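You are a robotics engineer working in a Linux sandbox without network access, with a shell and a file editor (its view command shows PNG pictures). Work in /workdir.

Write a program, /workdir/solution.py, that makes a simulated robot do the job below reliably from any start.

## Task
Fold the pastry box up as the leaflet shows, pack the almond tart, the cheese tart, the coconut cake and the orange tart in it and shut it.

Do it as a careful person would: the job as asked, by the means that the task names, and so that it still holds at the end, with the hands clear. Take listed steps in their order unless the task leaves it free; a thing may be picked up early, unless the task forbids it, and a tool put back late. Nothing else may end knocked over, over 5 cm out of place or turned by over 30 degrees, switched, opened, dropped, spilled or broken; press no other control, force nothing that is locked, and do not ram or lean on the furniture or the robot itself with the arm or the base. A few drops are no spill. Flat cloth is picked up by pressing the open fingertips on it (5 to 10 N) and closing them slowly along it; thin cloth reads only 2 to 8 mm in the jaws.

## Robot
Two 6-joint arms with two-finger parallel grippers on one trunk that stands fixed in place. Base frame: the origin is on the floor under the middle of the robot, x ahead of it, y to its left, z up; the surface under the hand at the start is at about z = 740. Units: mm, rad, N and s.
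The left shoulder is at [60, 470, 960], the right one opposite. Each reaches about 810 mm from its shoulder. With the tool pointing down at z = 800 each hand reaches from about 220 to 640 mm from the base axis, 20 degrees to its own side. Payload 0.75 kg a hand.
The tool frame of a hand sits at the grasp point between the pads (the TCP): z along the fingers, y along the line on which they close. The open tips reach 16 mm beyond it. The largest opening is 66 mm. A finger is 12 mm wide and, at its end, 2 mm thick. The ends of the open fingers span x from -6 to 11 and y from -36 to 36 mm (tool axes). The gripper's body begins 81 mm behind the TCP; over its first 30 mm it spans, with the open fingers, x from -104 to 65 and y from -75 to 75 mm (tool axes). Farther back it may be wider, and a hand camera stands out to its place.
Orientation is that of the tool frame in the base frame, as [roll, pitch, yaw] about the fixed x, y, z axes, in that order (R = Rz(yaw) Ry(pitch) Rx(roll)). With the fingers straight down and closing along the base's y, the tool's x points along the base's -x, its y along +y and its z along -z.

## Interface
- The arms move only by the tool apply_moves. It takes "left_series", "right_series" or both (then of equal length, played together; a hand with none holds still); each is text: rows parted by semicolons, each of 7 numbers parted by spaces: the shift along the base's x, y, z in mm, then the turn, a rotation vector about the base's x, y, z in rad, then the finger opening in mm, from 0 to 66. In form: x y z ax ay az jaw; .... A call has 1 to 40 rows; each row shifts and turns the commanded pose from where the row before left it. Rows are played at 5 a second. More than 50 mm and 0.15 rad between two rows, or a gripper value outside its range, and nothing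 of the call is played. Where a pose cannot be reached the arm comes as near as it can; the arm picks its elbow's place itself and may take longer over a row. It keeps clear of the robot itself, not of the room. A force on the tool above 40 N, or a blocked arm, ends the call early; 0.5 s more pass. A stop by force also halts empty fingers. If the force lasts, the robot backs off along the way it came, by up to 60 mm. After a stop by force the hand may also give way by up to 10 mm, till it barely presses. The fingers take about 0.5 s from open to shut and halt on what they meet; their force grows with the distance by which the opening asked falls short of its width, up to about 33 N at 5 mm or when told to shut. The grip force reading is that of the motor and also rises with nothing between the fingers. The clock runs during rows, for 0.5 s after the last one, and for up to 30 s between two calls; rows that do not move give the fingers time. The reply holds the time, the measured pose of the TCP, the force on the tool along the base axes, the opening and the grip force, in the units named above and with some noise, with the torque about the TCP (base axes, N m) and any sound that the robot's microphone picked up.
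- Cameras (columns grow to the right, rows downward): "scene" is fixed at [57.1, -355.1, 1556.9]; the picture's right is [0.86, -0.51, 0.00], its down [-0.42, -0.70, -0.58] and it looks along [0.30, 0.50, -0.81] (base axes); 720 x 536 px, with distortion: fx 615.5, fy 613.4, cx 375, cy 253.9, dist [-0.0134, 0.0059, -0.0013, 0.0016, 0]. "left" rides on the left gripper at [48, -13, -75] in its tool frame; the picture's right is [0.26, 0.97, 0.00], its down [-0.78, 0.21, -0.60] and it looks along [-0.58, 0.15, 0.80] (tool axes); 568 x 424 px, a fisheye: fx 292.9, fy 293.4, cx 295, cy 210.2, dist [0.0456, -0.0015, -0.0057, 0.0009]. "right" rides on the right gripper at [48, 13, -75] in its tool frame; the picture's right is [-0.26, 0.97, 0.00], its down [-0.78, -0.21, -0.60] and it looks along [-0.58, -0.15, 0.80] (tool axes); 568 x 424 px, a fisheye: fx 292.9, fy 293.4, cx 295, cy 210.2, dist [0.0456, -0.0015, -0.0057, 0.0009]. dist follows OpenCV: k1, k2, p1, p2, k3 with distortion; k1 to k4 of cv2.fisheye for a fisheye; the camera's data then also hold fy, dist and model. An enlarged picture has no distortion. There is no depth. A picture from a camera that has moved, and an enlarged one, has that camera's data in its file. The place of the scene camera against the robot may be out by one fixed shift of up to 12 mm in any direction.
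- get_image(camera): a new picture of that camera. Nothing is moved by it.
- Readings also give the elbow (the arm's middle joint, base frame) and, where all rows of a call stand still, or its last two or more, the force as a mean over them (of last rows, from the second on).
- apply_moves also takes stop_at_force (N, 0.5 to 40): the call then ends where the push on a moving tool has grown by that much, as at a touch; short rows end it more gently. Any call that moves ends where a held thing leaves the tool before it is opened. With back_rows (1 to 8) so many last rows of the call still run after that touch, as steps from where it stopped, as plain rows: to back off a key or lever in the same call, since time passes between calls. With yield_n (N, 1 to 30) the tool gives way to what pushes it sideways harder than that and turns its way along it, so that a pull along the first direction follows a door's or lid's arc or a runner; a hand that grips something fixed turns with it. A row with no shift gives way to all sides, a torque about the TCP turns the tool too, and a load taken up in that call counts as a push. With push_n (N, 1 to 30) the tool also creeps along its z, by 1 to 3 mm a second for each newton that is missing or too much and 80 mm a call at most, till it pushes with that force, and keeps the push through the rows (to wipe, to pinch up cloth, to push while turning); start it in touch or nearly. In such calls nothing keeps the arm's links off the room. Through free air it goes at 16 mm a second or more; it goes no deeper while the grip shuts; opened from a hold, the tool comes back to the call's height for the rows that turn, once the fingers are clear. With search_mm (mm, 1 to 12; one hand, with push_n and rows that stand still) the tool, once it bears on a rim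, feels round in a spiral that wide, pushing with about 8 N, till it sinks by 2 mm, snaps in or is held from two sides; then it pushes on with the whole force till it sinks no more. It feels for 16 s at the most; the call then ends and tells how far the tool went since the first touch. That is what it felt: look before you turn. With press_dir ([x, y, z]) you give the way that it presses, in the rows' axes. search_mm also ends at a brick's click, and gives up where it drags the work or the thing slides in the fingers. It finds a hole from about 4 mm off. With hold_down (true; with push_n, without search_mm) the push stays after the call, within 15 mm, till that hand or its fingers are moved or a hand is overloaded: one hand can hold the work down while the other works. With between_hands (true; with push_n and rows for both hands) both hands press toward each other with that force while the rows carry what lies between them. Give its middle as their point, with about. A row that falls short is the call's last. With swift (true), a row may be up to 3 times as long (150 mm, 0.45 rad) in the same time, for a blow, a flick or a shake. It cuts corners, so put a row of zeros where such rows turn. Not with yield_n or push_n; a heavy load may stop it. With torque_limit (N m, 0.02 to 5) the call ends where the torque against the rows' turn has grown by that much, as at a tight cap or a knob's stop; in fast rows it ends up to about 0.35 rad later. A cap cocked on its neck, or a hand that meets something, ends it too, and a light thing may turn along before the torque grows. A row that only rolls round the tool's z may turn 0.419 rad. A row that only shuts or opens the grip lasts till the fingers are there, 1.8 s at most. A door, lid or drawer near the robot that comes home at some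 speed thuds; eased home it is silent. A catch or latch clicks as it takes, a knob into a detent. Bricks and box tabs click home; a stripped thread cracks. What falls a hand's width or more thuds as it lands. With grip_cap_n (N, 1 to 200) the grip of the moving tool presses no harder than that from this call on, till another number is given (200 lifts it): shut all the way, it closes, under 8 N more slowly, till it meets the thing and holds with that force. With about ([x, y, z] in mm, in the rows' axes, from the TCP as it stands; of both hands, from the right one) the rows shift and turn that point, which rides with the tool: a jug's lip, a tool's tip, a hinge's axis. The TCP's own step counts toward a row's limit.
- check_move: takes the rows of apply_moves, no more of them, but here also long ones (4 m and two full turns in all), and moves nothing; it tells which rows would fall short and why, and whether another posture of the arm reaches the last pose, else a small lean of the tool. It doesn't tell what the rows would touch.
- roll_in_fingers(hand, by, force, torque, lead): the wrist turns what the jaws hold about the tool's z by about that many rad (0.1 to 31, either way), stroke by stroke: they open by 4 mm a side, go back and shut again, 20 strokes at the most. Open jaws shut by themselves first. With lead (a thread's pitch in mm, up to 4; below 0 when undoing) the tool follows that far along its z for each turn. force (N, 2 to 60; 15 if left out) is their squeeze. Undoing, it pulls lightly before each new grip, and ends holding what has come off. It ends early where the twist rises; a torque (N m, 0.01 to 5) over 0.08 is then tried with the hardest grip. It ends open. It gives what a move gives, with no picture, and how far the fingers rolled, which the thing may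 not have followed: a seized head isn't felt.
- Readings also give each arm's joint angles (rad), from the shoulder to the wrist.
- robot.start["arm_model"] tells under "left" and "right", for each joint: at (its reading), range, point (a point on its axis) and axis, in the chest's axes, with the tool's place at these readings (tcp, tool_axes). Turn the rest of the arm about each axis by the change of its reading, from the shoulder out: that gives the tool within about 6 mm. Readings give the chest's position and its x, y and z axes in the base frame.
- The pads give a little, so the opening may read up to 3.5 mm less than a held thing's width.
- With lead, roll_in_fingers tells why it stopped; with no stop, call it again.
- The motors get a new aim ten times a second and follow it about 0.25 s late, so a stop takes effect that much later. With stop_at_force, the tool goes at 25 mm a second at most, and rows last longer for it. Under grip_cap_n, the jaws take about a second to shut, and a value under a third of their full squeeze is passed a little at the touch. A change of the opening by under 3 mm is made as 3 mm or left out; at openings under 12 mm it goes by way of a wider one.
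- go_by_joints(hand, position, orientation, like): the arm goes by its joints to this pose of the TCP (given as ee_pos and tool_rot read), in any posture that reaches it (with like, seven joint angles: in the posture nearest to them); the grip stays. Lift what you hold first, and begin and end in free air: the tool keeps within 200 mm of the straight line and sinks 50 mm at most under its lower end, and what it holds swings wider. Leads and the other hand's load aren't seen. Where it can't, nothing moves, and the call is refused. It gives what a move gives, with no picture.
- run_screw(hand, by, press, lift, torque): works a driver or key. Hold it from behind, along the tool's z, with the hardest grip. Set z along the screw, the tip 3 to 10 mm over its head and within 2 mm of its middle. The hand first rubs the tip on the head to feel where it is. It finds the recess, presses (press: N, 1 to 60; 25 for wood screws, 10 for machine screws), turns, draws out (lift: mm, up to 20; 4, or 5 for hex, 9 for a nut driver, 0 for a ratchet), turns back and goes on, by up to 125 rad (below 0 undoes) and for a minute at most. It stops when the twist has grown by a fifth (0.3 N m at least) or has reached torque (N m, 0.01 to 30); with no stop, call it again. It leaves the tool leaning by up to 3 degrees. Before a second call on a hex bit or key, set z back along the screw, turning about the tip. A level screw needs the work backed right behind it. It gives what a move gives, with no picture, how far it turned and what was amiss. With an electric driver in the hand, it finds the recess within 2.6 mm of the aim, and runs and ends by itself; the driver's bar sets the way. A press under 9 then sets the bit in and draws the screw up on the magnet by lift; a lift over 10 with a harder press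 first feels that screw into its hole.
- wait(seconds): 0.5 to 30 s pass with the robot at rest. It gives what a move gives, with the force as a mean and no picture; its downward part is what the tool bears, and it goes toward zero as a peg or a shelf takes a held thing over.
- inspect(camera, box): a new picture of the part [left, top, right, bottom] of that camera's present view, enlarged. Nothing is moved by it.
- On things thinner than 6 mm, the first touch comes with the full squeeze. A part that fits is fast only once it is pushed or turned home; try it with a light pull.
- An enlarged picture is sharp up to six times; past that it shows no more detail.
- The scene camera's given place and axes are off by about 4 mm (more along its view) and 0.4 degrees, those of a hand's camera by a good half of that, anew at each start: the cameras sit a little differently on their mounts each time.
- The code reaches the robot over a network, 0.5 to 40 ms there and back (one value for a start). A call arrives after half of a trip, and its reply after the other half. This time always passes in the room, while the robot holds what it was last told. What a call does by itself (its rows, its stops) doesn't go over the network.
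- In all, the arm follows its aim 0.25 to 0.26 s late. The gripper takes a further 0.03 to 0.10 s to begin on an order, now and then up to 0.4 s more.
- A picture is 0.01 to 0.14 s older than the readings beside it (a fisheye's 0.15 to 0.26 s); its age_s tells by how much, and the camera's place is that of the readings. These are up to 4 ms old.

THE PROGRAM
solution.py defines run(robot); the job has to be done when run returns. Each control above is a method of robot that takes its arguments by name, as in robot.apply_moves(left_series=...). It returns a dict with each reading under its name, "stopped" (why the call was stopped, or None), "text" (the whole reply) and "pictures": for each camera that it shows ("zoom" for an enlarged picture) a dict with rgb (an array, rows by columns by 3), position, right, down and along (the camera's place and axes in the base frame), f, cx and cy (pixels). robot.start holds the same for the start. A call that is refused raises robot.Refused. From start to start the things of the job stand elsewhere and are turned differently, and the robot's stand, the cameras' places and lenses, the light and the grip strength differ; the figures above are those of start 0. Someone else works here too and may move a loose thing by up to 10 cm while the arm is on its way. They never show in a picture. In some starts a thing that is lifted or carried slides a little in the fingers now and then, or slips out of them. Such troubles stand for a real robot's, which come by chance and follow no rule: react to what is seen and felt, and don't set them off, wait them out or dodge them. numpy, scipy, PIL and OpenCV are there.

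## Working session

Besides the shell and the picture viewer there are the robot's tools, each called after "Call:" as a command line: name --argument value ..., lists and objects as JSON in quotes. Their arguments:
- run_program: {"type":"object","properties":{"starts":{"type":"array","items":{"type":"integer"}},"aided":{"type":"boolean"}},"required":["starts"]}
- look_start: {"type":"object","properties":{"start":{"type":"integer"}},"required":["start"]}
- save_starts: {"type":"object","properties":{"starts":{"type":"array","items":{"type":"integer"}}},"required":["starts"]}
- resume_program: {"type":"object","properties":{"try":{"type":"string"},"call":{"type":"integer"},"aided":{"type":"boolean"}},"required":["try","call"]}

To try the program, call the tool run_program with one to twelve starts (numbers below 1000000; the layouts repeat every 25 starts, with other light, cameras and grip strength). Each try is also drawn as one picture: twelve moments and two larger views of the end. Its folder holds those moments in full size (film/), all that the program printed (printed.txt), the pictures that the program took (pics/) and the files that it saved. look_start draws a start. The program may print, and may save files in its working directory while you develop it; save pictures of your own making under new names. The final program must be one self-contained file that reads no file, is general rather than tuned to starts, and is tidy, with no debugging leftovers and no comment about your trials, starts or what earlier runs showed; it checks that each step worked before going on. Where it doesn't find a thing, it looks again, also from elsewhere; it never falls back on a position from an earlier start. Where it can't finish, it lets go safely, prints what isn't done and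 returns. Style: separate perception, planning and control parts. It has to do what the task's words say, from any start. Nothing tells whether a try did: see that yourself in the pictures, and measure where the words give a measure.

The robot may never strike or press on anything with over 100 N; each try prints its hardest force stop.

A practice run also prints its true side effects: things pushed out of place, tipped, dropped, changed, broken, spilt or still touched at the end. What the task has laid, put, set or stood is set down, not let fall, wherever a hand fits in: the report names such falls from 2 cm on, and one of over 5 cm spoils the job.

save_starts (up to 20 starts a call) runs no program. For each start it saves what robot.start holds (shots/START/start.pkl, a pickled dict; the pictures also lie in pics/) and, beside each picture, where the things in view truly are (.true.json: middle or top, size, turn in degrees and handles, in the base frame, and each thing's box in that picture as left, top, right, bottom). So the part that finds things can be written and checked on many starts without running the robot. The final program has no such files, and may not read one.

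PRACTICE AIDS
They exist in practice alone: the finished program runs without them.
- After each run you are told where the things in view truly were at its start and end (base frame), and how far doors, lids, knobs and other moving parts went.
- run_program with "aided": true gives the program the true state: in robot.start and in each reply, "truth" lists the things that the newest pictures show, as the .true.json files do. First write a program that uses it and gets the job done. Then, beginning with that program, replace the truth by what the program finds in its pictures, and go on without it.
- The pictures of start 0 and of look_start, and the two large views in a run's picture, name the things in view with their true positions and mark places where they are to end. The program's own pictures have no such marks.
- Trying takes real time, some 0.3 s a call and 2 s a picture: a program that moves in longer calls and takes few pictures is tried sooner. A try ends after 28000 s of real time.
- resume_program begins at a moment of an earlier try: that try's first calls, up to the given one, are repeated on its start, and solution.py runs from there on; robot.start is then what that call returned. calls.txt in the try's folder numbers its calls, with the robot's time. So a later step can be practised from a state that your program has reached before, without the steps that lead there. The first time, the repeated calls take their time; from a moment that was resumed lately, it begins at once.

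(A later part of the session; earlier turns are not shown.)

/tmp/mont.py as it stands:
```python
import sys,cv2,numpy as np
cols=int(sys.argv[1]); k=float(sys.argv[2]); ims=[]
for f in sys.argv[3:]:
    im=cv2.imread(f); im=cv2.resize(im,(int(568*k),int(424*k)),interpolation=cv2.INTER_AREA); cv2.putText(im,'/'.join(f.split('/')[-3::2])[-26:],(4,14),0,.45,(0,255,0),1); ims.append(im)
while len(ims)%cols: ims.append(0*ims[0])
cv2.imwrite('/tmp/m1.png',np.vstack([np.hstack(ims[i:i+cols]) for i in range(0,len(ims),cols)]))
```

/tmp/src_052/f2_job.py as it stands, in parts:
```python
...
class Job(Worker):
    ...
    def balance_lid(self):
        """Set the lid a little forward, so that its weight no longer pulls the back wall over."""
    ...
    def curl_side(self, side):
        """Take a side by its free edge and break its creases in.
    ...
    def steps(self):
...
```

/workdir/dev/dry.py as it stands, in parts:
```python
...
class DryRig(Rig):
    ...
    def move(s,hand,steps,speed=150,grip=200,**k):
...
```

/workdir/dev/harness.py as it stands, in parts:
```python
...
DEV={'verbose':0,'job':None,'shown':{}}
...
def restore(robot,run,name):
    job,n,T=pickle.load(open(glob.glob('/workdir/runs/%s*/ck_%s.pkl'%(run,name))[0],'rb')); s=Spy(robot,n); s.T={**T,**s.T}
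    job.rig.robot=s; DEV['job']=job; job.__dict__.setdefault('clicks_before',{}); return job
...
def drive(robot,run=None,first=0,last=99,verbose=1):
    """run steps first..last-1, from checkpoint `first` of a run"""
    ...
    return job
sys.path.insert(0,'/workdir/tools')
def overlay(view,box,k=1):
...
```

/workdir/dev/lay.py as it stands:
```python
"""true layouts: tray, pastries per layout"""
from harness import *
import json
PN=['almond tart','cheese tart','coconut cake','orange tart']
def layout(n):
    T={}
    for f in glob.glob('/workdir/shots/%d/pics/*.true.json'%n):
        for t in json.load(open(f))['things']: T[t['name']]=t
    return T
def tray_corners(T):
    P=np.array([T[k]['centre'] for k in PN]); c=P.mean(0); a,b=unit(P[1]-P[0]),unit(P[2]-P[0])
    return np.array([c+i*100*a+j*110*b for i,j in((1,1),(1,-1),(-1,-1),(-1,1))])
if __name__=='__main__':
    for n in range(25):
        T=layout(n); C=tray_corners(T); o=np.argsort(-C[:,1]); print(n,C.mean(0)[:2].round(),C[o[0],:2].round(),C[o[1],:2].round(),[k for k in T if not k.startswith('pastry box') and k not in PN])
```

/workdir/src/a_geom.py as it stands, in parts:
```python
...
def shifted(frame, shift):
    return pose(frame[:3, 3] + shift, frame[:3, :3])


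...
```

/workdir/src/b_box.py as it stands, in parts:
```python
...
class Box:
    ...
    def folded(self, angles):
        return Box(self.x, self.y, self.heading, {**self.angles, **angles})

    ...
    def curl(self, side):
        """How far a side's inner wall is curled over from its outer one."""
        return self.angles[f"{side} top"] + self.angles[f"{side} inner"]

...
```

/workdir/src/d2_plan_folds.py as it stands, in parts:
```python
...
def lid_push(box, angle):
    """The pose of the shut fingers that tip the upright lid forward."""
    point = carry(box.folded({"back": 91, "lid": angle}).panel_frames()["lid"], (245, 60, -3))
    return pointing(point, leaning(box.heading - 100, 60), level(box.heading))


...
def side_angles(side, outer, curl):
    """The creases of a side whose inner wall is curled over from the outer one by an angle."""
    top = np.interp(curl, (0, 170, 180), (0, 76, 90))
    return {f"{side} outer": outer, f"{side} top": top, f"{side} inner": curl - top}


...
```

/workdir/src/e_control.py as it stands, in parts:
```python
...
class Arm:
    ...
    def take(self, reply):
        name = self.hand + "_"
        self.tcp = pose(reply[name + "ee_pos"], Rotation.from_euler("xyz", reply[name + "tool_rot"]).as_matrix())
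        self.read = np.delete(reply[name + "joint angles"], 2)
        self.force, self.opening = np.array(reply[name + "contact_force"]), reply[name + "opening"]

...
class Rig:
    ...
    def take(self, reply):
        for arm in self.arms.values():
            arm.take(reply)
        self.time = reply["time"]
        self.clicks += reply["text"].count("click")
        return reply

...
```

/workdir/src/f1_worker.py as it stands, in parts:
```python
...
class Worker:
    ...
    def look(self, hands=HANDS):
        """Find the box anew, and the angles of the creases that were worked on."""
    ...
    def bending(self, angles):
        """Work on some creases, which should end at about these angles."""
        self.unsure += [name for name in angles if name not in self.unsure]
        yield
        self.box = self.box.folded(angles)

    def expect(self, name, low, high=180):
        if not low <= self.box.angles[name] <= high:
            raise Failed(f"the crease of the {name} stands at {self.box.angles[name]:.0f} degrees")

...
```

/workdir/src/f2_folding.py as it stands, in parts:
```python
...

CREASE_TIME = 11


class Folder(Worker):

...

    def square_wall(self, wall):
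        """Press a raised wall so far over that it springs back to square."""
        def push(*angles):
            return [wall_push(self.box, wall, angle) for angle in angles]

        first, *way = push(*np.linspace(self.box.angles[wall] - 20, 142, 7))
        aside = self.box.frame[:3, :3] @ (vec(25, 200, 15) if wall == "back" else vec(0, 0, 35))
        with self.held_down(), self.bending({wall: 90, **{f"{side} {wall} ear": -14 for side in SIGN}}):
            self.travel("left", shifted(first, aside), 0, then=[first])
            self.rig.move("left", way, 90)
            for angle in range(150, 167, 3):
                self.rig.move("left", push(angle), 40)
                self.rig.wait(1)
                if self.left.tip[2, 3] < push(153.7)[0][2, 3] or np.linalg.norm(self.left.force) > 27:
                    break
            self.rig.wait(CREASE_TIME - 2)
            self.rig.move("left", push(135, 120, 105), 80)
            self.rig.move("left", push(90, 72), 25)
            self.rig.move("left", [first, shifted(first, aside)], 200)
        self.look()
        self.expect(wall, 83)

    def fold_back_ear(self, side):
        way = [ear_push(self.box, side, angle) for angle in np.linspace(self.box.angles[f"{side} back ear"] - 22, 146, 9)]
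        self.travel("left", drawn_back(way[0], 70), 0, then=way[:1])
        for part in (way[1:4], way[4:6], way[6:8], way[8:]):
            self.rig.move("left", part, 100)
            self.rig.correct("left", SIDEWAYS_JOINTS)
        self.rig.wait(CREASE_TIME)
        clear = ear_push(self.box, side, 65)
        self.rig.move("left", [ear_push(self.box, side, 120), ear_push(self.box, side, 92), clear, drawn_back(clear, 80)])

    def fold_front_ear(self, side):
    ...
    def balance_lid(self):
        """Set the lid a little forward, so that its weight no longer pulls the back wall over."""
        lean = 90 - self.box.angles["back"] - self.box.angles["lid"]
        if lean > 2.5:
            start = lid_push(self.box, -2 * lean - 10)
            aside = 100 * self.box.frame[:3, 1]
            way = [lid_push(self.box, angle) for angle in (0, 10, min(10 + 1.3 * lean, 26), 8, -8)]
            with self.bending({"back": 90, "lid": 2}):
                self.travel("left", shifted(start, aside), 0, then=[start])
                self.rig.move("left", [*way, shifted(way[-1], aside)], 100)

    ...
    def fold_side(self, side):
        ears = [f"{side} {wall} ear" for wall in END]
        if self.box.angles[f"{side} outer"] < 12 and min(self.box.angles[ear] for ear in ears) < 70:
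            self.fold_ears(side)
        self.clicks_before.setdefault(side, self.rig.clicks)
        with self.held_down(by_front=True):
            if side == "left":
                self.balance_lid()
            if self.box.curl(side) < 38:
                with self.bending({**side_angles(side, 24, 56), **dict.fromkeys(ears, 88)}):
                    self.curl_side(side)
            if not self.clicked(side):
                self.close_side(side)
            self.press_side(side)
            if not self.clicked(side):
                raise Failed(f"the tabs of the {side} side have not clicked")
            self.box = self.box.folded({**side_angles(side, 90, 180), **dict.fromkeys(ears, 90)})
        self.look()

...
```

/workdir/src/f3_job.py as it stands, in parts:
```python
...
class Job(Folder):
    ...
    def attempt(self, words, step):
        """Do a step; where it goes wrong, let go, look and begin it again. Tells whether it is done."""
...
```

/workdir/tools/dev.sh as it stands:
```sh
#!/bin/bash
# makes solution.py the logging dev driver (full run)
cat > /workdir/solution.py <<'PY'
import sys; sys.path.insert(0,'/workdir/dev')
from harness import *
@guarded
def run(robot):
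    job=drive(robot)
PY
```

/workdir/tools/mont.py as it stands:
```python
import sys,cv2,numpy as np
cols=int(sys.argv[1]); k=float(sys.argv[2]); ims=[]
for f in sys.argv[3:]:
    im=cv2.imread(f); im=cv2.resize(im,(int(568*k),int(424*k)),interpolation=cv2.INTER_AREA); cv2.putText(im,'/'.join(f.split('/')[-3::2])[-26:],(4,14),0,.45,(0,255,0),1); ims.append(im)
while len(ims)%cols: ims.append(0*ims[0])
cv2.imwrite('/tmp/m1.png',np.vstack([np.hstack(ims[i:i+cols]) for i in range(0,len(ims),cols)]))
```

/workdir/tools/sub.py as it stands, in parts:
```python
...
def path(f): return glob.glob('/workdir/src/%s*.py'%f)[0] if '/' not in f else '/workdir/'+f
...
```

Call:
resume_program --try "083_start102" --call 230 --aided true

```text
start 102: the program ran to its end; ended at 488 s after 36 calls; force stops 0; side effects: pastry box front is still touched; pastry box right front ear is still touched; pastry box left inner is still touched; picture: runs/086_start102/film.png
truly, at the start (base frame, mm): pastry box middle [382.0, 119.0, 741.0], turned -63.0 degrees; almond tart middle [345.0, -190.0, 755.0], turned 0.0 degrees; pastry box inside top [386.0, 121.0, 743.0], turned -63.0 degrees; cheese tart middle [345.0, -280.0, 755.0], turned 40.0 degrees; coconut cake middle [445.0, -190.0, 755.0], turned 80.0 degrees; orange tart middle [445.0, -280.0, 755.0], turned 120.0 degrees; red staff t-shirt middle [438.0, -487.0, 784.0], its own corners (two of the hem, then the upper outer ends) [[429.0, -393.0, 744.0], [457.0, -497.0, 742.0], [308.0, -406.0, 752.0], [497.0, -417.0, 741.0]], the middle of its top edge [405.0, -598.0, 745.0], 12% lying open; small baking tray middle [395.0, -235.0, 745.0], turned -90.0 degrees; pastry box front wall middle [296.0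, 76.0, 741.0], turned to 0.0 degrees (shut 90.0, open 0.0); pastry box right front ear middle [350.0, -31.0, 741.0], turned to -0.0 degrees (shut 90.0, open 0.0); pastry box right outer wall middle [438.0, 8.0, 741.0], turned to 0.0 degrees (shut 90.0, open 0.0); pastry box right wall top middle [453.0, -22.0, 741.0], turned to 0.0 degrees (shut 90.0, open 0.0); pastry box right inner wall middle [468.0, -52.0, 741.0], turned to 0.0 degrees (shut 90.0, open 0.0); pastry box back wall middle [469.0, 163.0, 741.0], turned to -0.0 degrees (shut 90.0, open 0.0); pastry box right back ear middle [521.0, 55.0, 741.0], turned to 0.0 degrees (shut 90.0, open 0.0); pastry box left front ear middle [243.0, 184.0, 741.0], turned to -0.0 degrees (shut 90.0, open 0.0)
truly, at the end (base frame, mm): pastry box middle [361.0, 252.0, 742.0], turned -96.0 degrees; almond tart middle [345.0, -190.0, 755.0], turned 0.0 degrees; pastry box inside top [365.0, 251.0, 743.0], turned -96.0 degrees; cheese tart middle [345.0, -280.0, 755.0], turned 40.0 degrees; coconut cake middle [445.0, -190.0, 755.0], turned 80.0 degrees; orange tart middle [445.0, -280.0, 755.0], turned 120.0 degrees; pastry box left wall top middle [370.0, 341.0, 804.0], turned to 72.0 degrees (shut 90.0, open 0.0); pastry box left inner wall middle [367.0, 308.0, 801.0], turned to 25.1 degrees (shut 90.0, open 0.0); pastry box left front ear middle [333.0, 345.0, 772.0], turned to 90.0 degrees (shut 90.0, open 0.0); pastry box left outer wall middle [371.0, 344.0, 772.0], turned to 90.4 degrees (shut 90.0, open 0.0); pastry box right front ear middle [276.0, 141.0, 771.0], turned to -8.9 degrees (shut 90.0, open 0.0); pastry box left back ear middle [411.0, 334.0, 775.0], turned to 94.9 degrees (shut 90.0, open 0.0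); pastry box front wall middle [294.0, 259.0, 772.0], turned to 88.0 degrees (shut 90.0, open 0.0); pastry box right outer wall middle [347.0, 129.0, 742.0], turned to 0.5 degrees (shut 90.0, open 0.0); pastry box right wall top middle [344.0, 95.0, 742.0], turned to 0.3 degrees (shut 90.0, open 0.0); pastry box left lid wing middle [453.0, 347.0, 868.0], turned to 1.0 degrees (shut 90.0, open 0.0)
truly, parts that move: pastry box front wall turns from 90 (shut) to 0 (open) degrees: 0 at the start, 0 to 149.2 on the way, 88 at the end; pastry box right front ear turns from 90 (shut) to 0 (open) degrees: -0 at the start, -31.9 to 1 on the way, -8.9 at the end; pastry box right outer wall turns from 90 (shut) to 0 (open) degrees: 0 at the start, -1.7 to 1.6 on the way, 0.5 at the end; pastry box right wall top turns from 90 (shut) to 0 (open) degrees: 0 at the start, -0.5 to 0.5 on the way, 0.3 at the end; pastry box right inner wall turns from 90 (shut) to 0 (open) degrees: 0 at the start, 0 to 0.8 on the way, 0.2 at the end; pastry box back wall turns from 90 (shut) to 0 (open) degrees: -0 at the start, -0 to 145.6 on the way, 81.5 at the end; pastry box right back ear turns from 90 (shut) to 0 (open) degrees: 0 at the start, -22.2 to 0.5 on the way, -8.6 at the end; pastry box left front ear turns from 90 (shut) to 0 (open) degrees: -0 at the start, -32.7 to 148.3 on the way, 90 at the end
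```

```bash
cd /workdir; grep -v "^ *$" runs/086_start102/printed.txt | tail -22 | cut -c1-130; ls runs/086_start102/pics; tools/py tools/mont.py 3 0.9 runs/086_start102/pics/*zoom*.png
```

```text
     B 81.5 lid 0.3 Lw 1.0
  260 l [-25 149 51] e[0 3 -2] F12 j47.5 Lo=45.3 Lt=49.5 Li=14.9
     B 81.5 lid 0.3 Lw 1.0
  262 l [-25 129 58] e[0 3 -1] F12 j47.3 Lo=58.4 Lt=52.6
     B 81.5 lid 0.3 Lw 1.0
  264 l [-24 103 61] e[1 3 -1] F10 j50.3 Lo=76.3 Li=16.1
     B 81.5 lid 0.3 Lw 1.0
  265 l [-24 80 54] e[1 2 1] F10 j53.3 LF=90.0 Lo=90.4 Lt=58.8 Li=18.7
     B 81.5 lid 0.3 Lw 1.0
  266 l [-25 75 48] e[-0 1 0] F8 j53.3 LB=94.9 Lt=72.0 Li=25.1
     B 81.5 lid 0.3 Lw 1.0
Traceback (most recent call last):
  File "solution.py", line 19, in run
    job.fold_side('left')
  File "/workdir/src/f2_folding.py", line 244, in fold_side
    self.close_side(side)
  File "/workdir/src/f2_folding.py", line 213, in close_side
    self.roll_side(side)
  File "solution.py", line 17, in roll_side
    raise KeyError
KeyError
269_left.json
269_left.png
299_zoom.json
299_zoom.png
302_zoom.json
302_zoom.png
304_zoom.json
304_zoom.png
```

```bash
cd /workdir && grep -v "^ *$" runs/086_start102/printed.txt | head -28 | cut -c1-130
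```

```text
  234 r [-68 -73 45] e[-1 -1 -1] F9 j2.7 box=(364,258,742,-8,0) F=89.7 B=79.3 LF=88.3 RF=-10.6 LB=92.1 RB=-8.7 alm=(345,-190,755,0
  235 r [-70 -75 45] e[4 25 53] F25 j2.7 box=(361,259,742,-6,0) F=85.9
  238 l [84 161 176] e[-0 1 -3] F11 j0.0 B=86.2
  241 r [-59 -72 66] e[0 0 1] F21 j2.7 box=(367,259,754,-8,9) F=89.1 Ro=1.6
  242 l [-37 181 27] e[-0 4 -2] F14 j65.9 Lo=2.1
  243 r [-68 -76 45] e[6 25 54] F29 j2.7 box=(365,256,743,-8,1) F=87.0 RF=-9.1 Lo=6.1 Lt=3.3 Li=2.8
  244 l [-37 172 57] e[-0 2 -3] F13 j65.9 Lo=15.1 Lt=7.8 Li=6.9
  245 l [-38 173 58] e[-1 3 -1] F6 j3.6 Lo=27.7 Lt=10.2 Li=9.3
  246 l [-39 172 58] e[-2 2 -2] F6 j2.1 Lt=11.7 Li=11.8
  247 l [-37 165 63] e[4 14 1] F12 j2.0 box=(363,256,742,-7,0) Lo=34.0 Li=9.7
  248 l [-38 148 71] e[3 14 2] F13 j2.4 Lt=38.5
  249 l [-42 127 67] e[-1 10 1] F14 j2.7 box=(360,253,742,-6,0) F=89.1 RF=-10.6 Lt=74.7 Li=4.7
  250 l [-36 145 56] e[-1 -13 -2] F9 j2.9 box=(362,250,743,-7,1) RF=-7.7 Lo=19.2 Lt=69.2 Li=13.8
  251 l [-34 143 47] e[1 -15 -2] F10 j2.9 Lo=11.3 Li=32.6
  252 l [-38 135 67] e[-1 -1 -1] F12 j2.1 box=(361,252,742,-7,0) F=87.7 Lo=31.4 Lt=58.4 Li=21.0
  253 l [-38 116 84] e[-1 -0 -2] F12 j2.0 RF=-9.0 Lo=54.9 Lt=43.0 Li=14.9
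  254 l [-44 167 108] e[-0 -0 -1] F6 j30.1 Lo=23.3 Lt=36.6 Li=12.8
  255 travel l [-38 265 68] e[-1 0 0] F5 j24.1 B=81.5
  256 l [-26 227 35] e[-1 -0 -1] F5 j24.1 
  257 l [-25 184 32] e[-0 1 0] F12 j24.1 
  259 l [-25 164 41] e[-0 3 -2] F12 j44.5 Lo=34.6 Lt=42.6
     B 81.5 lid 0.3 Lw 1.0
  260 l [-25 149 51] e[0 3 -2] F12 j47.5 Lo=45.3 Lt=49.5 Li=14.9
     B 81.5 lid 0.3 Lw 1.0
  262 l [-25 129 58] e[0 3 -1] F12 j47.3 Lo=58.4 Lt=52.6
     B 81.5 lid 0.3 Lw 1.0
  264 l [-24 103 61] e[1 3 -1] F10 j50.3 Lo=76.3 Li=16.1
     B 81.5 lid 0.3 Lw 1.0
```

View /tmp/m1.png

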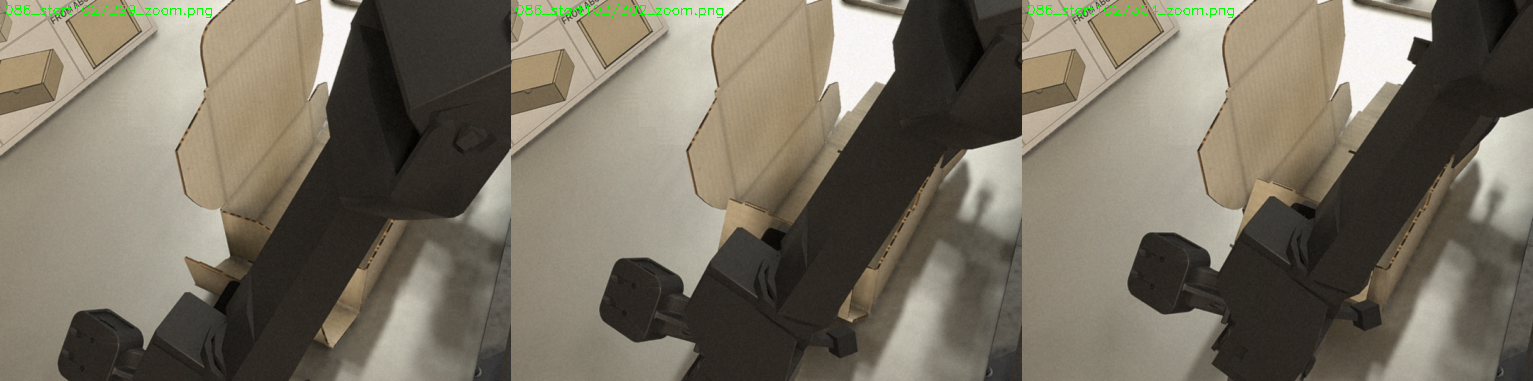

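```bash
cd /workdir && python3 - <<'E'
import sys; sys.path.insert(0,'/workdir/tools'); from sub import *
rep('f2','''            if side == "left":
                self.balance_lid()
            if self.box.curl(side) < 38:
                with self.bending({**side_angles(side, 24, 56), **dict.fromkeys(ears, 88)}):
                    self.curl_side(side)
''','''            if self.box.curl(side) < 38:
                with self.bending({**side_angles(side, 24, 56), **dict.fromkeys(ears, 88)}):
                    self.curl_side(side)
            if side == "left":
                self.balance_lid()
''')
rep('f2','''    def square_wall(self, wall):
        """Press a raised wall so far over that it springs back to square."""
        def push''','''    def overbend_wall(self, wall, depth):
        """Press a raised wall over to an angle, hold it there and ease it back."""
        def push''')
rep('f2','''            for angle in range(150, 167, 3):
''','''            for angle in np.arange(150, depth + 13, 3):
''')
rep('f2','push(153.7)[0]','push(depth)[0]')
rep('f2','''            self.rig.move("left", [first, shifted(first, aside)], 200)
        self.look()
        self.expect(wall, 83)
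''','''            self.rig.move("left", [first, shifted(first, aside)], 200)

    def square_wall(self, wall):
        """Press a raised wall so far over that it springs back to square, and farther if it falls short of that."""
        depth = 154
        for _ in range(3):
            self.overbend_wall(wall, depth)
            self.look()
            self.expect(wall, 78)
            if self.box.angles[wall] > SQUARE[wall]:
                return
            depth += min(91 - self.box.angles[wall], 7)
        self.expect(wall, 83)
''')
rep('f2','''CREASE_TIME = 11
''','''CREASE_TIME = 11
# The least angle at which a wall counts as square. A back wall that leans raises its ears under the sides' tops.
SQUARE = {"back": 88.5, "front": 85}
''')
E
tools/py dev/dry.py 99 2 2>&1 | tail -15
cat > solution.py <<'PY'
import sys; sys.path.insert(0,'/workdir/dev')
from harness import *
@guarded
def run(robot):
    job=drive(robot,'083_start102',8,9)
PY
```

```text
layout 2
   fold_back_ear l [ 32  38  99  20  68 -34]  ARMS 9
   fold_front_ear l [36 31 99  0 50 81]  ARMS 6
   fold_front_ear l [ 33  28 105   0  47  17]  ARMS 5
   held_down r [ 57  59  53  21  30 -31]  ARMS 8
   held_down r [ 57  52  51  17  39 -25]  ARMS 9
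t 884.8000000000002
```

Call:
resume_program --try "083_start102" --call 230 --aided true

```text
start 102: the program ran to its end; ended at 523 s after 48 calls; force stops 0; side effects: none; picture: runs/087_start102/film.png
truly, at the start (base frame, mm): pastry box middle [382.0, 119.0, 741.0], turned -63.0 degrees; almond tart middle [345.0, -190.0, 755.0], turned 0.0 degrees; pastry box inside top [386.0, 121.0, 743.0], turned -63.0 degrees; cheese tart middle [345.0, -280.0, 755.0], turned 40.0 degrees; coconut cake middle [445.0, -190.0, 755.0], turned 80.0 degrees; orange tart middle [445.0, -280.0, 755.0], turned 120.0 degrees; red staff t-shirt middle [438.0, -487.0, 784.0], its own corners (two of the hem, then the upper outer ends) [[429.0, -393.0, 744.0], [457.0, -497.0, 742.0], [308.0, -406.0, 752.0], [497.0, -417.0, 741.0]], the middle of its top edge [405.0, -598.0, 745.0], 12% lying open; small baking tray middle [395.0, -235.0, 745.0], turned -90.0 degrees; pastry box front wall middle [296.0, 76.0, 741.0], turned to 0.0 degrees (shut 90.0, open 0.0); pastry box right front ear middle [350.0, -31.0, 741.0], turned to -0.0 degrees (shut 90.0, open 0.0); pastry box right outer wall middle [438.0, 8.0, 741.0], turned to 0.0 degrees (shut 90.0, open 0.0); pastry box right wall top middle [453.0, -22.0, 741.0], turned to 0.0 degrees (shut 90.0, open 0.0); pastry box right inner wall middle [468.0, -52.0, 741.0], turned to 0.0 degrees (shut 90.0, open 0.0); pastry box back wall middle [469.0, 163.0, 741.0], turned to -0.0 degrees (shut 90.0, open 0.0); pastry box right back ear middle [521.0, 55.0, 741.0], turned to 0.0 degrees (shut 90.0, open 0.0); pastry box left front ear middle [243.0, 184.0, 741.0], turned to -0.0 degrees (shut 90.0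, open 0.0)
truly, at the end (base frame, mm): pastry box middle [363.0, 254.0, 742.0], turned -98.0 degrees; almond tart middle [345.0, -190.0, 755.0], turned 0.0 degrees; pastry box inside top [367.0, 254.0, 743.0], turned -98.0 degrees; cheese tart middle [345.0, -280.0, 755.0], turned 40.0 degrees; coconut cake middle [445.0, -190.0, 755.0], turned 80.0 degrees; orange tart middle [445.0, -280.0, 755.0], turned 120.0 degrees; pastry box left wall top middle [375.0, 344.0, 802.0], turned to 94.9 degrees (shut 90.0, open 0.0); pastry box left lid wing middle [443.0, 349.0, 869.0], turned to 1.0 degrees (shut 90.0, open 0.0); pastry box tuck flap middle [428.0, 246.0, 959.0], turned to -0.0 degrees (shut 90.0, open 0.0); pastry box front wall middle [297.0, 263.0, 772.0], turned to 89.0 degrees (shut 90.0, open 0.0); pastry box left outer wall middle [375.0, 347.0, 772.0], turned to 89.6 degrees (shut 90.0, open 0.0); pastry box left inner wall middle [374.0, 340.0, 772.0], turned to 84.4 degrees (shut 90.0, open 0.0); pastry box lid middle [430.0, 245.0, 867.0], turned to 3.1 degrees (shut 90.0, open 0.0); pastry box left back ear middle [412.0, 339.0, 772.0], turned to 89.6 degrees (shut 90.0, open 0.0); pastry box back wall middle [430.0, 245.0, 772.0], turned to 88.0 degrees (shut 90.0, open 0.0); pastry box right front ear middle [275.0, 146.0, 771.0], turned to -11.6 degrees (shut 90.0, open 0.0)
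truly, parts that move: pastry box front wall turns from 90 (shut) to 0 (open) degrees: 0 at the start, 0 to 91 on the way, 89 at the end; pastry box right front ear turns from 90 (shut) to 0 (open) degrees: -0 at the start, -15.4 to -0 on the way, -11.6 at the end; pastry box right outer wall turns from 90 (shut) to 0 (open) degrees: 0 at the start, -0.3 to 1.3 on the way, 0.6 at the end; pastry box right wall top turns from 90 (shut) to 0 (open) degrees: 0 at the start, 0 to 0.3 on the way, 0.3 at the end; pastry box right inner wall turns from 90 (shut) to 0 (open) degrees: 0 at the start, 0 to 0.2 on the way, 0.2 at the end; pastry box back wall turns from 90 (shut) to 0 (open) degrees: -0 at the start, -0 to 88 on the way, 88 at the end; pastry box right back ear turns from 90 (shut) to 0 (open) degrees: 0 at the start, -8.7 to 0 on the way, -8.6 at the end; pastry box left front ear turns from 90 (shut) to 0 (open) degrees: -0 at the start, -0 to 90 on the way, 89.6 at the end
```

```bash
cd /workdir; grep -v "^ *$" runs/087_start102/printed.txt | tail -n +14 | cut -c1-130
```

```text
  248 l [-33 141 48] e[2 -17 -1] F10 j3.2 RF=-6.5 Lo=8.1 Lt=72.7 Li=31.8
  249 l [-37 135 65] e[0 -1 -2] F12 j2.1 box=(362,250,743,-7,2) F=89.4 RF=-8.7 Lo=25.9 Lt=63.5 Li=21.2
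  250 l [-37 117 84] e[0 1 -2] F10 j2.0 Lo=49.8 Lt=49.7 Li=14.3
  251 l [-45 167 108] e[-1 -1 -1] F8 j30.1 box=(361,251,742,-7,0) F=88.2 Lo=20.8 Lt=39.9 Li=12.5
  254 l [84 161 176] e[-0 1 -3] F12 j0.0 B=86.6
  257 l [-24 129 58] e[1 3 -2] F12 j47.6 Lo=51.2 Lt=61.9 Li=17.0
  258 l [-25 78 53] e[-0 0 -1] F9 j54.5 Lo=87.9 Lt=64.5
  259 l [-24 71 41] e[1 -2 0] F5 j48.7 LF=90.0 Lo=90.4 Lt=89.0 Li=23.7
  260 l [-23 81 17] e[2 -1 0] F8 j27.3 LB=90.7 Lt=98.7 Li=59.9
  261 l [-25 86 19] e[-0 -4 -0] F10 j17.4 RF=-9.9 LB=89.5 Lo=89.0 Lt=78.3 Li=91.1
  262 l [-28 90 20] e[-3 -0 -3] F15 j8.5 box=(360,252,742,-5,0) Lt=70.5 Li=109.6
  call 263 NOTE None ['heard: click, click']
  263 l [-25 90 17] e[0 -0 0] F8 j9.5 Lt=80.6 Li=99.7
  264 l [-26 90 16] e[-1 0 0] F3 j40.5 
  265 l [-24 90 87] e[1 -0 -2] F8 j40.5 
  268 l [-28 70 60] e[16 -10 16] F31 j37.8 Lt=95.3 Li=84.1
  269 l [-30 68 102] e[-2 -0 -2] F12 j40.5 
  278 LOOK 0.85 [368.2 256.1  -7.2] [363. 254.  -8.] F=91(89) B=90(88) lid=-2(3) LF=90 RF=-14(-12) LB=90 RB=-10 Lo=90 Lt=90(95) Li
== ck 9 call 278 t 523.0
```

```bash
cd /workdir
cat > solution.py <<'PY'
import sys; sys.path.insert(0,'/workdir/dev')
from harness import *
@guarded
def run(robot):
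    job=restore(robot,'083_start102',8); DEV['verbose']=1
    job.rig.take(robot.start)
    for a in job.rig.arms.values(): a.goal=a.joints; a.command=a.tcp; a.command_known=False; a.jaw=66; a.trim=np.zeros(6)
    job.box=job.box.at(374,257,-6).folded(side_angles('left',49,105)); job.unsure=list(side_angles('left',0,0))+['back','lid']
    job.look()
    H=sys.modules['harness']; H.TRIES=2
    print(job.attempt(*job.steps()[8]))
PY
```

```text
(no output)
```

Call:
resume_program --try "082_start102" --call 321 --aided true

```text
start 102: the program ran to its end; ended at 864 s after 90 calls; force stops 0; side effects: none; picture: runs/088_start102/film.png
truly, at the start (base frame, mm): pastry box middle [382.0, 119.0, 741.0], turned -63.0 degrees; almond tart middle [345.0, -190.0, 755.0], turned 0.0 degrees; pastry box inside top [386.0, 121.0, 743.0], turned -63.0 degrees; cheese tart middle [345.0, -280.0, 755.0], turned 40.0 degrees; coconut cake middle [445.0, -190.0, 755.0], turned 80.0 degrees; orange tart middle [445.0, -280.0, 755.0], turned 120.0 degrees; red staff t-shirt middle [438.0, -487.0, 784.0], its own corners (two of the hem, then the upper outer ends) [[429.0, -393.0, 744.0], [457.0, -497.0, 742.0], [308.0, -406.0, 752.0], [497.0, -417.0, 741.0]], the middle of its top edge [405.0, -598.0, 745.0], 12% lying open; small baking tray middle [395.0, -235.0, 745.0], turned -90.0 degrees; pastry box front wall middle [296.0, 76.0, 741.0], turned to 0.0 degrees (shut 90.0, open 0.0); pastry box right front ear middle [350.0, -31.0, 741.0], turned to -0.0 degrees (shut 90.0, open 0.0); pastry box right outer wall middle [438.0, 8.0, 741.0], turned to 0.0 degrees (shut 90.0, open 0.0); pastry box right wall top middle [453.0, -22.0, 741.0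], turned to 0.0 degrees (shut 90.0, open 0.0); pastry box right inner wall middle [468.0, -52.0, 741.0], turned to 0.0 degrees (shut 90.0, open 0.0); pastry box back wall middle [469.0, 163.0, 741.0], turned to -0.0 degrees (shut 90.0, open 0.0); pastry box right back ear middle [521.0, 55.0, 741.0], turned to 0.0 degrees (shut 90.0, open 0.0); pastry box left front ear middle [243.0, 184.0, 741.0], turned to -0.0 degrees (shut 90.0, open 0.0)
truly, at the end (base frame, mm): pastry box middle [358.0, 255.0, 741.0], turned -88.0 degrees; almond tart middle [345.0, -190.0, 755.0], turned 0.0 degrees; pastry box inside top [362.0, 255.0, 743.0], turned -88.0 degrees; cheese tart middle [345.0, -280.0, 755.0], turned 40.0 degrees; coconut cake middle [445.0, -190.0, 755.0], turned 80.0 degrees; orange tart middle [445.0, -280.0, 755.0], turned 120.0 degrees; pastry box left inner wall middle [355.0, 357.0, 807.0], turned to 70.2 degrees (shut 90.0, open 0.0); pastry box left wall top middle [354.0, 385.0, 793.0], turned to 37.9 degrees (shut 90.0, open 0.0); pastry box left front ear middle [317.0, 345.0, 773.0], turned to 86.7 degrees (shut 90.0, open 0.0); pastry box left lid wing middle [437.0, 361.0, 868.0], turned to 0.1 degrees (shut 90.0, open 0.0); pastry box left outer wall middle [355.0, 367.0, 766.0], turned to 51.8 degrees (shut 90.0, open 0.0); pastry box front wall middle [289.0, 253.0, 772.0], turned to 85.9 degrees (shut 90.0, open 0.0); pastry box tuck flap middle [450.0, 257.0, 958.0], turned to -0.0 degrees (shut 90.0, open 0.0); pastry box left back ear middle [396.0, 346.0, 774.0], turned to 88.7 degrees (shut 90.0, open 0.0); pastry box lid middle [440.0, 257.0, 867.0], turned to 0.9 degrees (shut 90.0, open 0.0); pastry box back wall middle [428.0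, 256.0, 772.0], turned to 82.6 degrees (shut 90.0, open 0.0)
truly, parts that move: pastry box front wall turns from 90 (shut) to 0 (open) degrees: 0 at the start, 0 to 89.5 on the way, 85.9 at the end; pastry box right front ear turns from 90 (shut) to 0 (open) degrees: -0 at the start, -19.2 to -0 on the way, -15.8 at the end; pastry box right outer wall turns from 90 (shut) to 0 (open) degrees: 0 at the start, 0 to 0.8 on the way, 0.5 at the end; pastry box right wall top turns from 90 (shut) to 0 (open) degrees: 0 at the start, -0.1 to 0 on the way, -0.1 at the end; pastry box right inner wall turns from 90 (shut) to 0 (open) degrees: 0 at the start, 0 to 0.1 on the way, 0.1 at the end; pastry box back wall turns from 90 (shut) to 0 (open) degrees: -0 at the start, -0 to 84.7 on the way, 82.6 at the end; pastry box right back ear turns from 90 (shut) to 0 (open) degrees: 0 at the start, -4.6 to 0 on the way, -4.6 at the end; pastry box left front ear turns from 90 (shut) to 0 (open) degrees: -0 at the start, -0 to 90 on the way, 86.7 at the end
```

```bash
cd /workdir && grep -v "^ *$" runs/088_start102/printed.txt | cut -c1-150 | head -70
```

```text
  237 LOOK 0.72 [373.9 256.5  -5.4] [368. 255.  -6.] F=86 B=85(83) lid=-5(0) LF=88(87) RF=-14(-19) LB=92 RB=-10 Lo=49(51) Lt=44(38) Li=60(64) 29.3s
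  242 r [-68 -72 46] e[-0 -0 -0] F19 j2.7 box=(369,255,742,-5,0) F=89.5 B=82.3 LF=86.8 RF=-11.8 LB=92.1 RB=-4.6 Lo=51.3 Lt=37.9 Li=64.2 alm=(345,-190,
  243 r [-72 -75 45] e[2 25 53] F25 j2.7 box=(365,257,742,-3,0) F=85.0
  246 l [84 162 179] e[0 2 -0] F12 j0.0 box=(363,258,742,-2,0) B=84.7
  249 l [-25 97 69] e[-0 3 -1] F12 j65.9 Lo=65.2
  250 l [-24 78 47] e[1 2 -1] F14 j50.4 LF=89.6 Lo=90.0
  251 l [-23 76 41] e[2 3 0] F8 j45.9 box=(364,256,742,-2,0) Lt=45.2 Li=75.0
  252 l [-24 85 17] e[1 3 0] F8 j26.5 B=83.2 RF=-10.1 Lt=60.4 Li=100.3
  253 l [-25 93 18] e[-0 3 -1] F13 j8.5 F=86.7 Lt=63.8 Li=116.0
  254 l [-25 92 17] e[0 2 1] F10 j9.2 
  255 l [-26 92 13] e[-1 2 -0] F11 j9.8 
  256 l [-26 92 10] e[-1 2 -0] F9 j9.8 Li=114.8
  257 l [-25 92 7] e[-0 2 2] F12 j9.4 Lt=65.2
  258 l [-24 92 7] e[1 2 2] F3 j40.6 Lt=61.1 Li=103.1
  259 l [-27 85 89] e[-2 -5 -0] F9 j40.5 LF=86.8 Lo=51.8 Lt=37.9 Li=68.0
  265 LOOK 0.72 [369.1 256.9  -1.5] [364. 255.  -2.] F=87(86) B=86(83) lid=-4(1) LF=88(87) RF=-14(-11) LB=92 RB=-10(-5) Lo=49(52) Lt=45(38) Li=60(68) 
Trouble in folding the left side: the crease of the left outer stands at 49 degrees.
  266 r [-72 -71 51] e[-1 2 6] F17 j32.6 RF=-19.0
  267 r [-73 -89 66] e[-1 -2 1] F23 j32.6 
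  268 r [-73 -102 88] e[-0 0 2] F22 j32.6 
  269 r [-75 -117 109] e[-1 0 1] F19 j32.6 
  277 LOOK 0.75 [368.2 255.8  -1.6] [363. 255.  -2.] F=88(86) B=85(83) lid=-3(1) LF=88(87) RF=-14(-19) LB=92 RB=-10(-5) Lo=50(52) Lt=42(38) Li=62(68) 
  281 r [-69 -74 45] e[-2 -2 -1] F18 j2.7 F=88.9 RF=-9.7
  282 r [-72 -77 45] e[3 23 52] F27 j2.7 box=(358,257,742,1,0) F=84.7
  285 l [84 160 179] e[0 -0 1] F11 j0.0 B=84.7
  288 l [-25 95 68] e[0 0 -2] F13 j65.9 Lo=68.5
  289 l [-23 80 46] e[2 4 -2] F11 j50.4 B=83.5 LF=89.4 Lo=88.4
  290 l [-23 77 40] e[2 3 -1] F7 j46.3 Lo=90.4 Lt=43.5 Li=77.1
  call 291 NOTE stopped in row 10 (left hand): the held thing left the tool; the commanded pose is now the []
  293 l [-25 85 17] e[-0 3 -0] F6 j26.5 Lt=57.5 Li=103.0
  294 l [-27 93 17] e[-2 3 -1] F17 j8.5 box=(358,255,742,2,0) F=86.0 Lt=60.7 Li=118.9
  295 l [-25 93 17] e[-0 3 1] F10 j8.5 
  296 l [-24 92 16] e[1 2 4] F18 j8.5 
  297 l [-25 92 11] e[0 2 2] F10 j9.9 Li=117.5
  298 l [-25 92 7] e[0 2 2] F12 j9.4 Lt=62.2
  299 l [-24 92 6] e[1 2 2] F3 j40.3 Lo=89.1 Lt=59.1 Li=104.7
  300 l [-26 83 91] e[-1 -7 2] F8 j40.2 LF=86.8 Lo=51.9 Lt=37.9 Li=70.2
  307 LOOK 0.74 [363.  255.7   1.9] [358. 254.   1.] F=88(86) B=82 LF=88(87) RF=-14(-9) LB=92 RB=-10(-5) Lo=48(52) Lt=46(38) Li=61(70) 28.6s
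Trouble in folding the left side: the crease of the left outer stands at 48 degrees.
  308 r [-69 -69 64] e[2 6 19] F7 j32.6 RF=-15.8
  309 r [-69 -84 85] e[3 5 19] F18 j32.6 
  310 r [-69 -99 105] e[4 5 18] F21 j32.6 
  311 r [-70 -115 125] e[4 4 17] F20 j32.6 
  320 LOOK 0.76 [363.  255.8   2. ] [358. 255.   2.] F=88(86) B=82 LF=88(87) RF=-14(-16) LB=92 RB=-10(-5) Lo=49(52) Lt=44(38) Li=62(70) 27.2s
False
```

```bash
cd /workdir; python3 - <<'E'
import sys; sys.path.insert(0,'/workdir/tools'); from sub import *
rep('f2','''        """Set the lid a little forward, so that its weight no longer pulls the back wall over."""
        lean = 90 - self.box.angles["back"] - self.box.angles["lid"]
        if lean > 2.5:
            start = lid_push(self.box, -2 * lean - 10)
            aside = 100 * self.box.frame[:3, 1]
            way = [lid_push(self.box, angle) for angle in (0, 10, min(10 + 1.3 * lean, 26), 8, -8)]
            with self.bending({"back": 90, "lid": 2}):
''','''        """Bring the back wall upright by the lid. If the left side has sprung open before, bend the lid so that its weight helps."""
        lean = 90 - self.box.angles["back"] - self.box.angles["lid"]
        if lean > 2.5:
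            start = lid_push(self.box, -2 * lean - 10)
            aside = 100 * self.box.frame[:3, 1]
            bend = 34 if self.box.curl("left") > 85 else min(10 + 1.3 * lean, 26)
            way = [lid_push(self.box, angle) for angle in (0, 10, bend, 8, -8)]
            with self.bending({"back": 90, "lid": max(bend - 24, 2)}):
''')
E
sed -i 's/H.TRIES=2/H.TRIES=1/' solution.py
```

```text
(no output)
```

Call:
resume_program --try "082_start102" --call 321 --aided true

```text
start 102: the program ran to its end; ended at 745 s after 51 calls; force stops 0; side effects: none; picture: runs/089_start102/film.png
truly, at the start (base frame, mm): pastry box middle [382.0, 119.0, 741.0], turned -63.0 degrees; almond tart middle [345.0, -190.0, 755.0], turned 0.0 degrees; pastry box inside top [386.0, 121.0, 743.0], turned -63.0 degrees; cheese tart middle [345.0, -280.0, 755.0], turned 40.0 degrees; coconut cake middle [445.0, -190.0, 755.0], turned 80.0 degrees; orange tart middle [445.0, -280.0, 755.0], turned 120.0 degrees; red staff t-shirt middle [438.0, -487.0, 784.0], its own corners (two of the hem, then the upper outer ends) [[429.0, -393.0, 744.0], [457.0, -497.0, 742.0], [308.0, -406.0, 752.0], [497.0, -417.0, 741.0]], the middle of its top edge [405.0, -598.0, 745.0], 12% lying open; small baking tray middle [395.0, -235.0, 745.0], turned -90.0 degrees; pastry box front wall middle [296.0, 76.0, 741.0], turned to 0.0 degrees (shut 90.0, open 0.0); pastry box right front ear middle [350.0, -31.0, 741.0], turned to -0.0 degrees (shut 90.0, open 0.0); pastry box right outer wall middle [438.0, 8.0, 741.0], turned to 0.0 degrees (shut 90.0, open 0.0); pastry box right wall top middle [453.0, -22.0, 741.0], turned to 0.0 degrees (shut 90.0, open 0.0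); pastry box right inner wall middle [468.0, -52.0, 741.0], turned to 0.0 degrees (shut 90.0, open 0.0); pastry box back wall middle [469.0, 163.0, 741.0], turned to -0.0 degrees (shut 90.0, open 0.0); pastry box right back ear middle [521.0, 55.0, 741.0], turned to 0.0 degrees (shut 90.0, open 0.0); pastry box left front ear middle [243.0, 184.0, 741.0], turned to -0.0 degrees (shut 90.0, open 0.0)
truly, at the end (base frame, mm): pastry box middle [365.0, 252.0, 741.0], turned -92.0 degrees; almond tart middle [345.0, -190.0, 755.0], turned 0.0 degrees; pastry box inside top [369.0, 252.0, 743.0], turned -92.0 degrees; cheese tart middle [345.0, -280.0, 755.0], turned 40.0 degrees; coconut cake middle [445.0, -190.0, 755.0], turned 80.0 degrees; orange tart middle [445.0, -280.0, 755.0], turned 120.0 degrees; pastry box left inner wall middle [369.0, 356.0, 808.0], turned to 67.7 degrees (shut 90.0, open 0.0); pastry box left wall top middle [370.0, 383.0, 793.0], turned to 37.9 degrees (shut 90.0, open 0.0); pastry box left front ear middle [330.0, 345.0, 773.0], turned to 86.7 degrees (shut 90.0, open 0.0); pastry box left lid wing middle [444.0, 354.0, 869.0], turned to 1.5 degrees (shut 90.0, open 0.0); pastry box tuck flap middle [444.0, 249.0, 959.0], turned to -0.0 degrees (shut 90.0, open 0.0); pastry box left outer wall middle [369.0, 364.0, 766.0], turned to 51.7 degrees (shut 90.0, open 0.0); pastry box front wall middle [296.0, 255.0, 772.0], turned to 86.4 degrees (shut 90.0, open 0.0); pastry box lid middle [441.0, 249.0, 867.0], turned to 4.8 degrees (shut 90.0, open 0.0); pastry box left back ear middle [409.0, 341.0, 774.0], turned to 88.6 degrees (shut 90.0, open 0.0); pastry box back wall middle [435.0, 249.0, 772.0], turned to 83.2 degrees (shut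 90.0, open 0.0)
truly, parts that move: pastry box front wall turns from 90 (shut) to 0 (open) degrees: 0 at the start, 0 to 89.5 on the way, 86.4 at the end; pastry box right front ear turns from 90 (shut) to 0 (open) degrees: -0 at the start, -19.2 to -0 on the way, -19.2 at the end; pastry box right outer wall turns from 90 (shut) to 0 (open) degrees: 0 at the start, 0 to 0.8 on the way, 0.6 at the end; pastry box right wall top turns from 90 (shut) to 0 (open) degrees: 0 at the start, -0.1 to 0 on the way, -0.1 at the end; pastry box right inner wall turns from 90 (shut) to 0 (open) degrees: 0 at the start, 0 to 0.1 on the way, 0.1 at the end; pastry box back wall turns from 90 (shut) to 0 (open) degrees: -0 at the start, -0 to 85.5 on the way, 83.2 at the end; pastry box right back ear turns from 90 (shut) to 0 (open) degrees: 0 at the start, -4.6 to 0 on the way, -4.6 at the end; pastry box left front ear turns from 90 (shut) to 0 (open) degrees: -0 at the start, -0 to 90.4 on the way, 86.7 at the end
```

```bash
cd /workdir && grep -v "^ *$" runs/089_start102/printed.txt | cut -c1-150 | tail -n +3 | head -40
```

```text
  243 r [-72 -74 45] e[2 25 53] F24 j2.7 box=(366,256,742,-3,0) F=84.6 RF=-12.2
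  246 l [85 160 178] e[1 0 -1] F12 j0.0 box=(364,257,742,-2,0) B=85.5 Lw=1.5
  249 l [-26 96 69] e[-1 2 -1] F12 j65.9 Lo=66.6
  250 l [-24 78 47] e[1 3 -1] F12 j49.7 LF=90.0 LB=90.0 Lo=90.4
  251 l [-24 76 39] e[1 2 -1] F9 j46.2 Lt=45.6 Li=75.4
  call 252 NOTE stopped in row 10 (left hand): the held thing left the tool; the commanded pose is now the []
  254 l [-24 83 17] e[1 1 0] F6 j26.7 box=(365,254,742,-2,0) B=83.9 Lt=60.3 Li=100.2
  255 l [-25 92 18] e[0 2 -1] F18 j8.5 F=86.3 Lt=64.1 Li=115.7
  256 l [-24 91 17] e[1 1 1] F8 j9.2 box=(365,252,742,-3,0)
  257 l [-24 91 15] e[1 1 2] F10 j9.7 
  258 l [-24 91 11] e[1 1 1] F9 j9.7 Lt=65.4 Li=114.4
  259 l [-23 91 8] e[2 1 4] F14 j9.4 
  260 l [-23 91 8] e[2 1 4] F4 j40.6 Lo=88.9 Lt=60.9 Li=103.2
  261 l [-24 83 91] e[1 -7 2] F9 j40.5 LF=86.8 LB=88.6 Lo=51.8 Lt=37.9 Li=67.7
  268 LOOK 0.72 [369.8 253.   -1.9] [364. 252.  -2.] F=88(86) B=88(84) lid=-3(5) LF=88(87) RF=-14(-12) LB=92(89) RB=-10(-5) Lo=49(52) Lt=46(38) Li=60(
Trouble in folding the left side: the crease of the left outer stands at 49 degrees.
  269 r [-69 -61 67] e[3 10 22] F8 j32.6 lid=4.8 RF=-19.2
  270 r [-69 -79 86] e[3 7 19] F24 j32.6 
  271 r [-70 -95 106] e[3 6 19] F22 j32.6 
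  272 r [-72 -110 127] e[2 6 18] F20 j32.6 
  281 LOOK 0.78 [369.8 252.9  -2. ] [365. 252.  -2.] F=88(86) B=87(83) lid=-3(5) LF=88(87) RF=-14(-19) LB=92(89) RB=-10(-5) Lo=49(52) Lt=41(38) Li=64(
False
```

```bash
cd /workdir && python3 - <<'E'
import sys; sys.path.insert(0,'/workdir/tools'); from sub import *
rep('f2','''        """Bring the back wall upright by the lid. If the left side has sprung open before, bend the lid so that its weight helps."""
''','''        """Bring the back wall upright by the lid, so that its ear lies low enough for the side to roll over it."""
''')
rep('f2','''            bend = 34 if self.box.curl("left") > 85 else min(10 + 1.3 * lean, 26)
            way = [lid_push(self.box, angle) for angle in (0, 10, bend, 8, -8)]
            with self.bending({"back": 90, "lid": max(bend - 24, 2)}):
''','''            way = [lid_push(self.box, angle) for angle in (0, 10, min(10 + 1.3 * lean, 26), 8, -8)]
            with self.bending({"back": 90, "lid": 2}):
''')
E
sed -i 's/balance_lid/right_back_wall/' src/f2_folding.py; sed -i 's/right_back_wall/straighten_back/' src/f2_folding.py; grep -n "straighten" src/*.py; diff -r bak/src_080 src | head -80; tools/dev.sh
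```

```text
src/f2_folding.py:154:    def straighten_back(self):
src/f2_folding.py:254:                self.straighten_back()
src/f3_job.py:110:    def straighten(self, top, spot):
src/f3_job.py:133:        self.straighten(*found)
diff -r bak/src_080/f2_folding.py src/f2_folding.py
5a6,7
> # The least angle at which a wall counts as square. A back wall that leans raises its ears under the sides' tops.
> SQUARE = {"back": 88.5, "front": 85}
90,91c92,93
<     def square_wall(self, wall):
<         """Press a raised wall so far over that it springs back to square."""
---
>     def overbend_wall(self, wall, depth):
>         """Press a raised wall over to an angle, hold it there and ease it back."""
100c102
<             for angle in range(150, 167, 3):
---
>             for angle in np.arange(150, depth + 13, 3):
103c105
<                 if self.left.tip[2, 3] < push(153.7)[0][2, 3] or np.linalg.norm(self.left.force) > 27:
---
>                 if self.left.tip[2, 3] < push(depth)[0][2, 3] or np.linalg.norm(self.left.force) > 27:
109c111,121
<         self.look()
---
> 
>     def square_wall(self, wall):
>         """Press a raised wall so far over that it springs back to square, and farther if it falls short of that."""
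>         depth = 154
>         for _ in range(3):
>             self.overbend_wall(wall, depth)
>             self.look()
>             self.expect(wall, 78)
>             if self.box.angles[wall] > SQUARE[wall]:
>                 return
>             depth += min(91 - self.box.angles[wall], 7)
142,143c154,155
<     def balance_lid(self):
<         """Set the lid a little forward, so that its weight no longer pulls the back wall over."""
---
>     def straighten_back(self):
>         """Bring the back wall upright by the lid, so that its ear lies low enough for the side to roll over it."""
238,239d249
<             if side == "left":
<                 self.balance_lid()
242a253,254
>             if side == "left":
>                 self.straighten_back()
```

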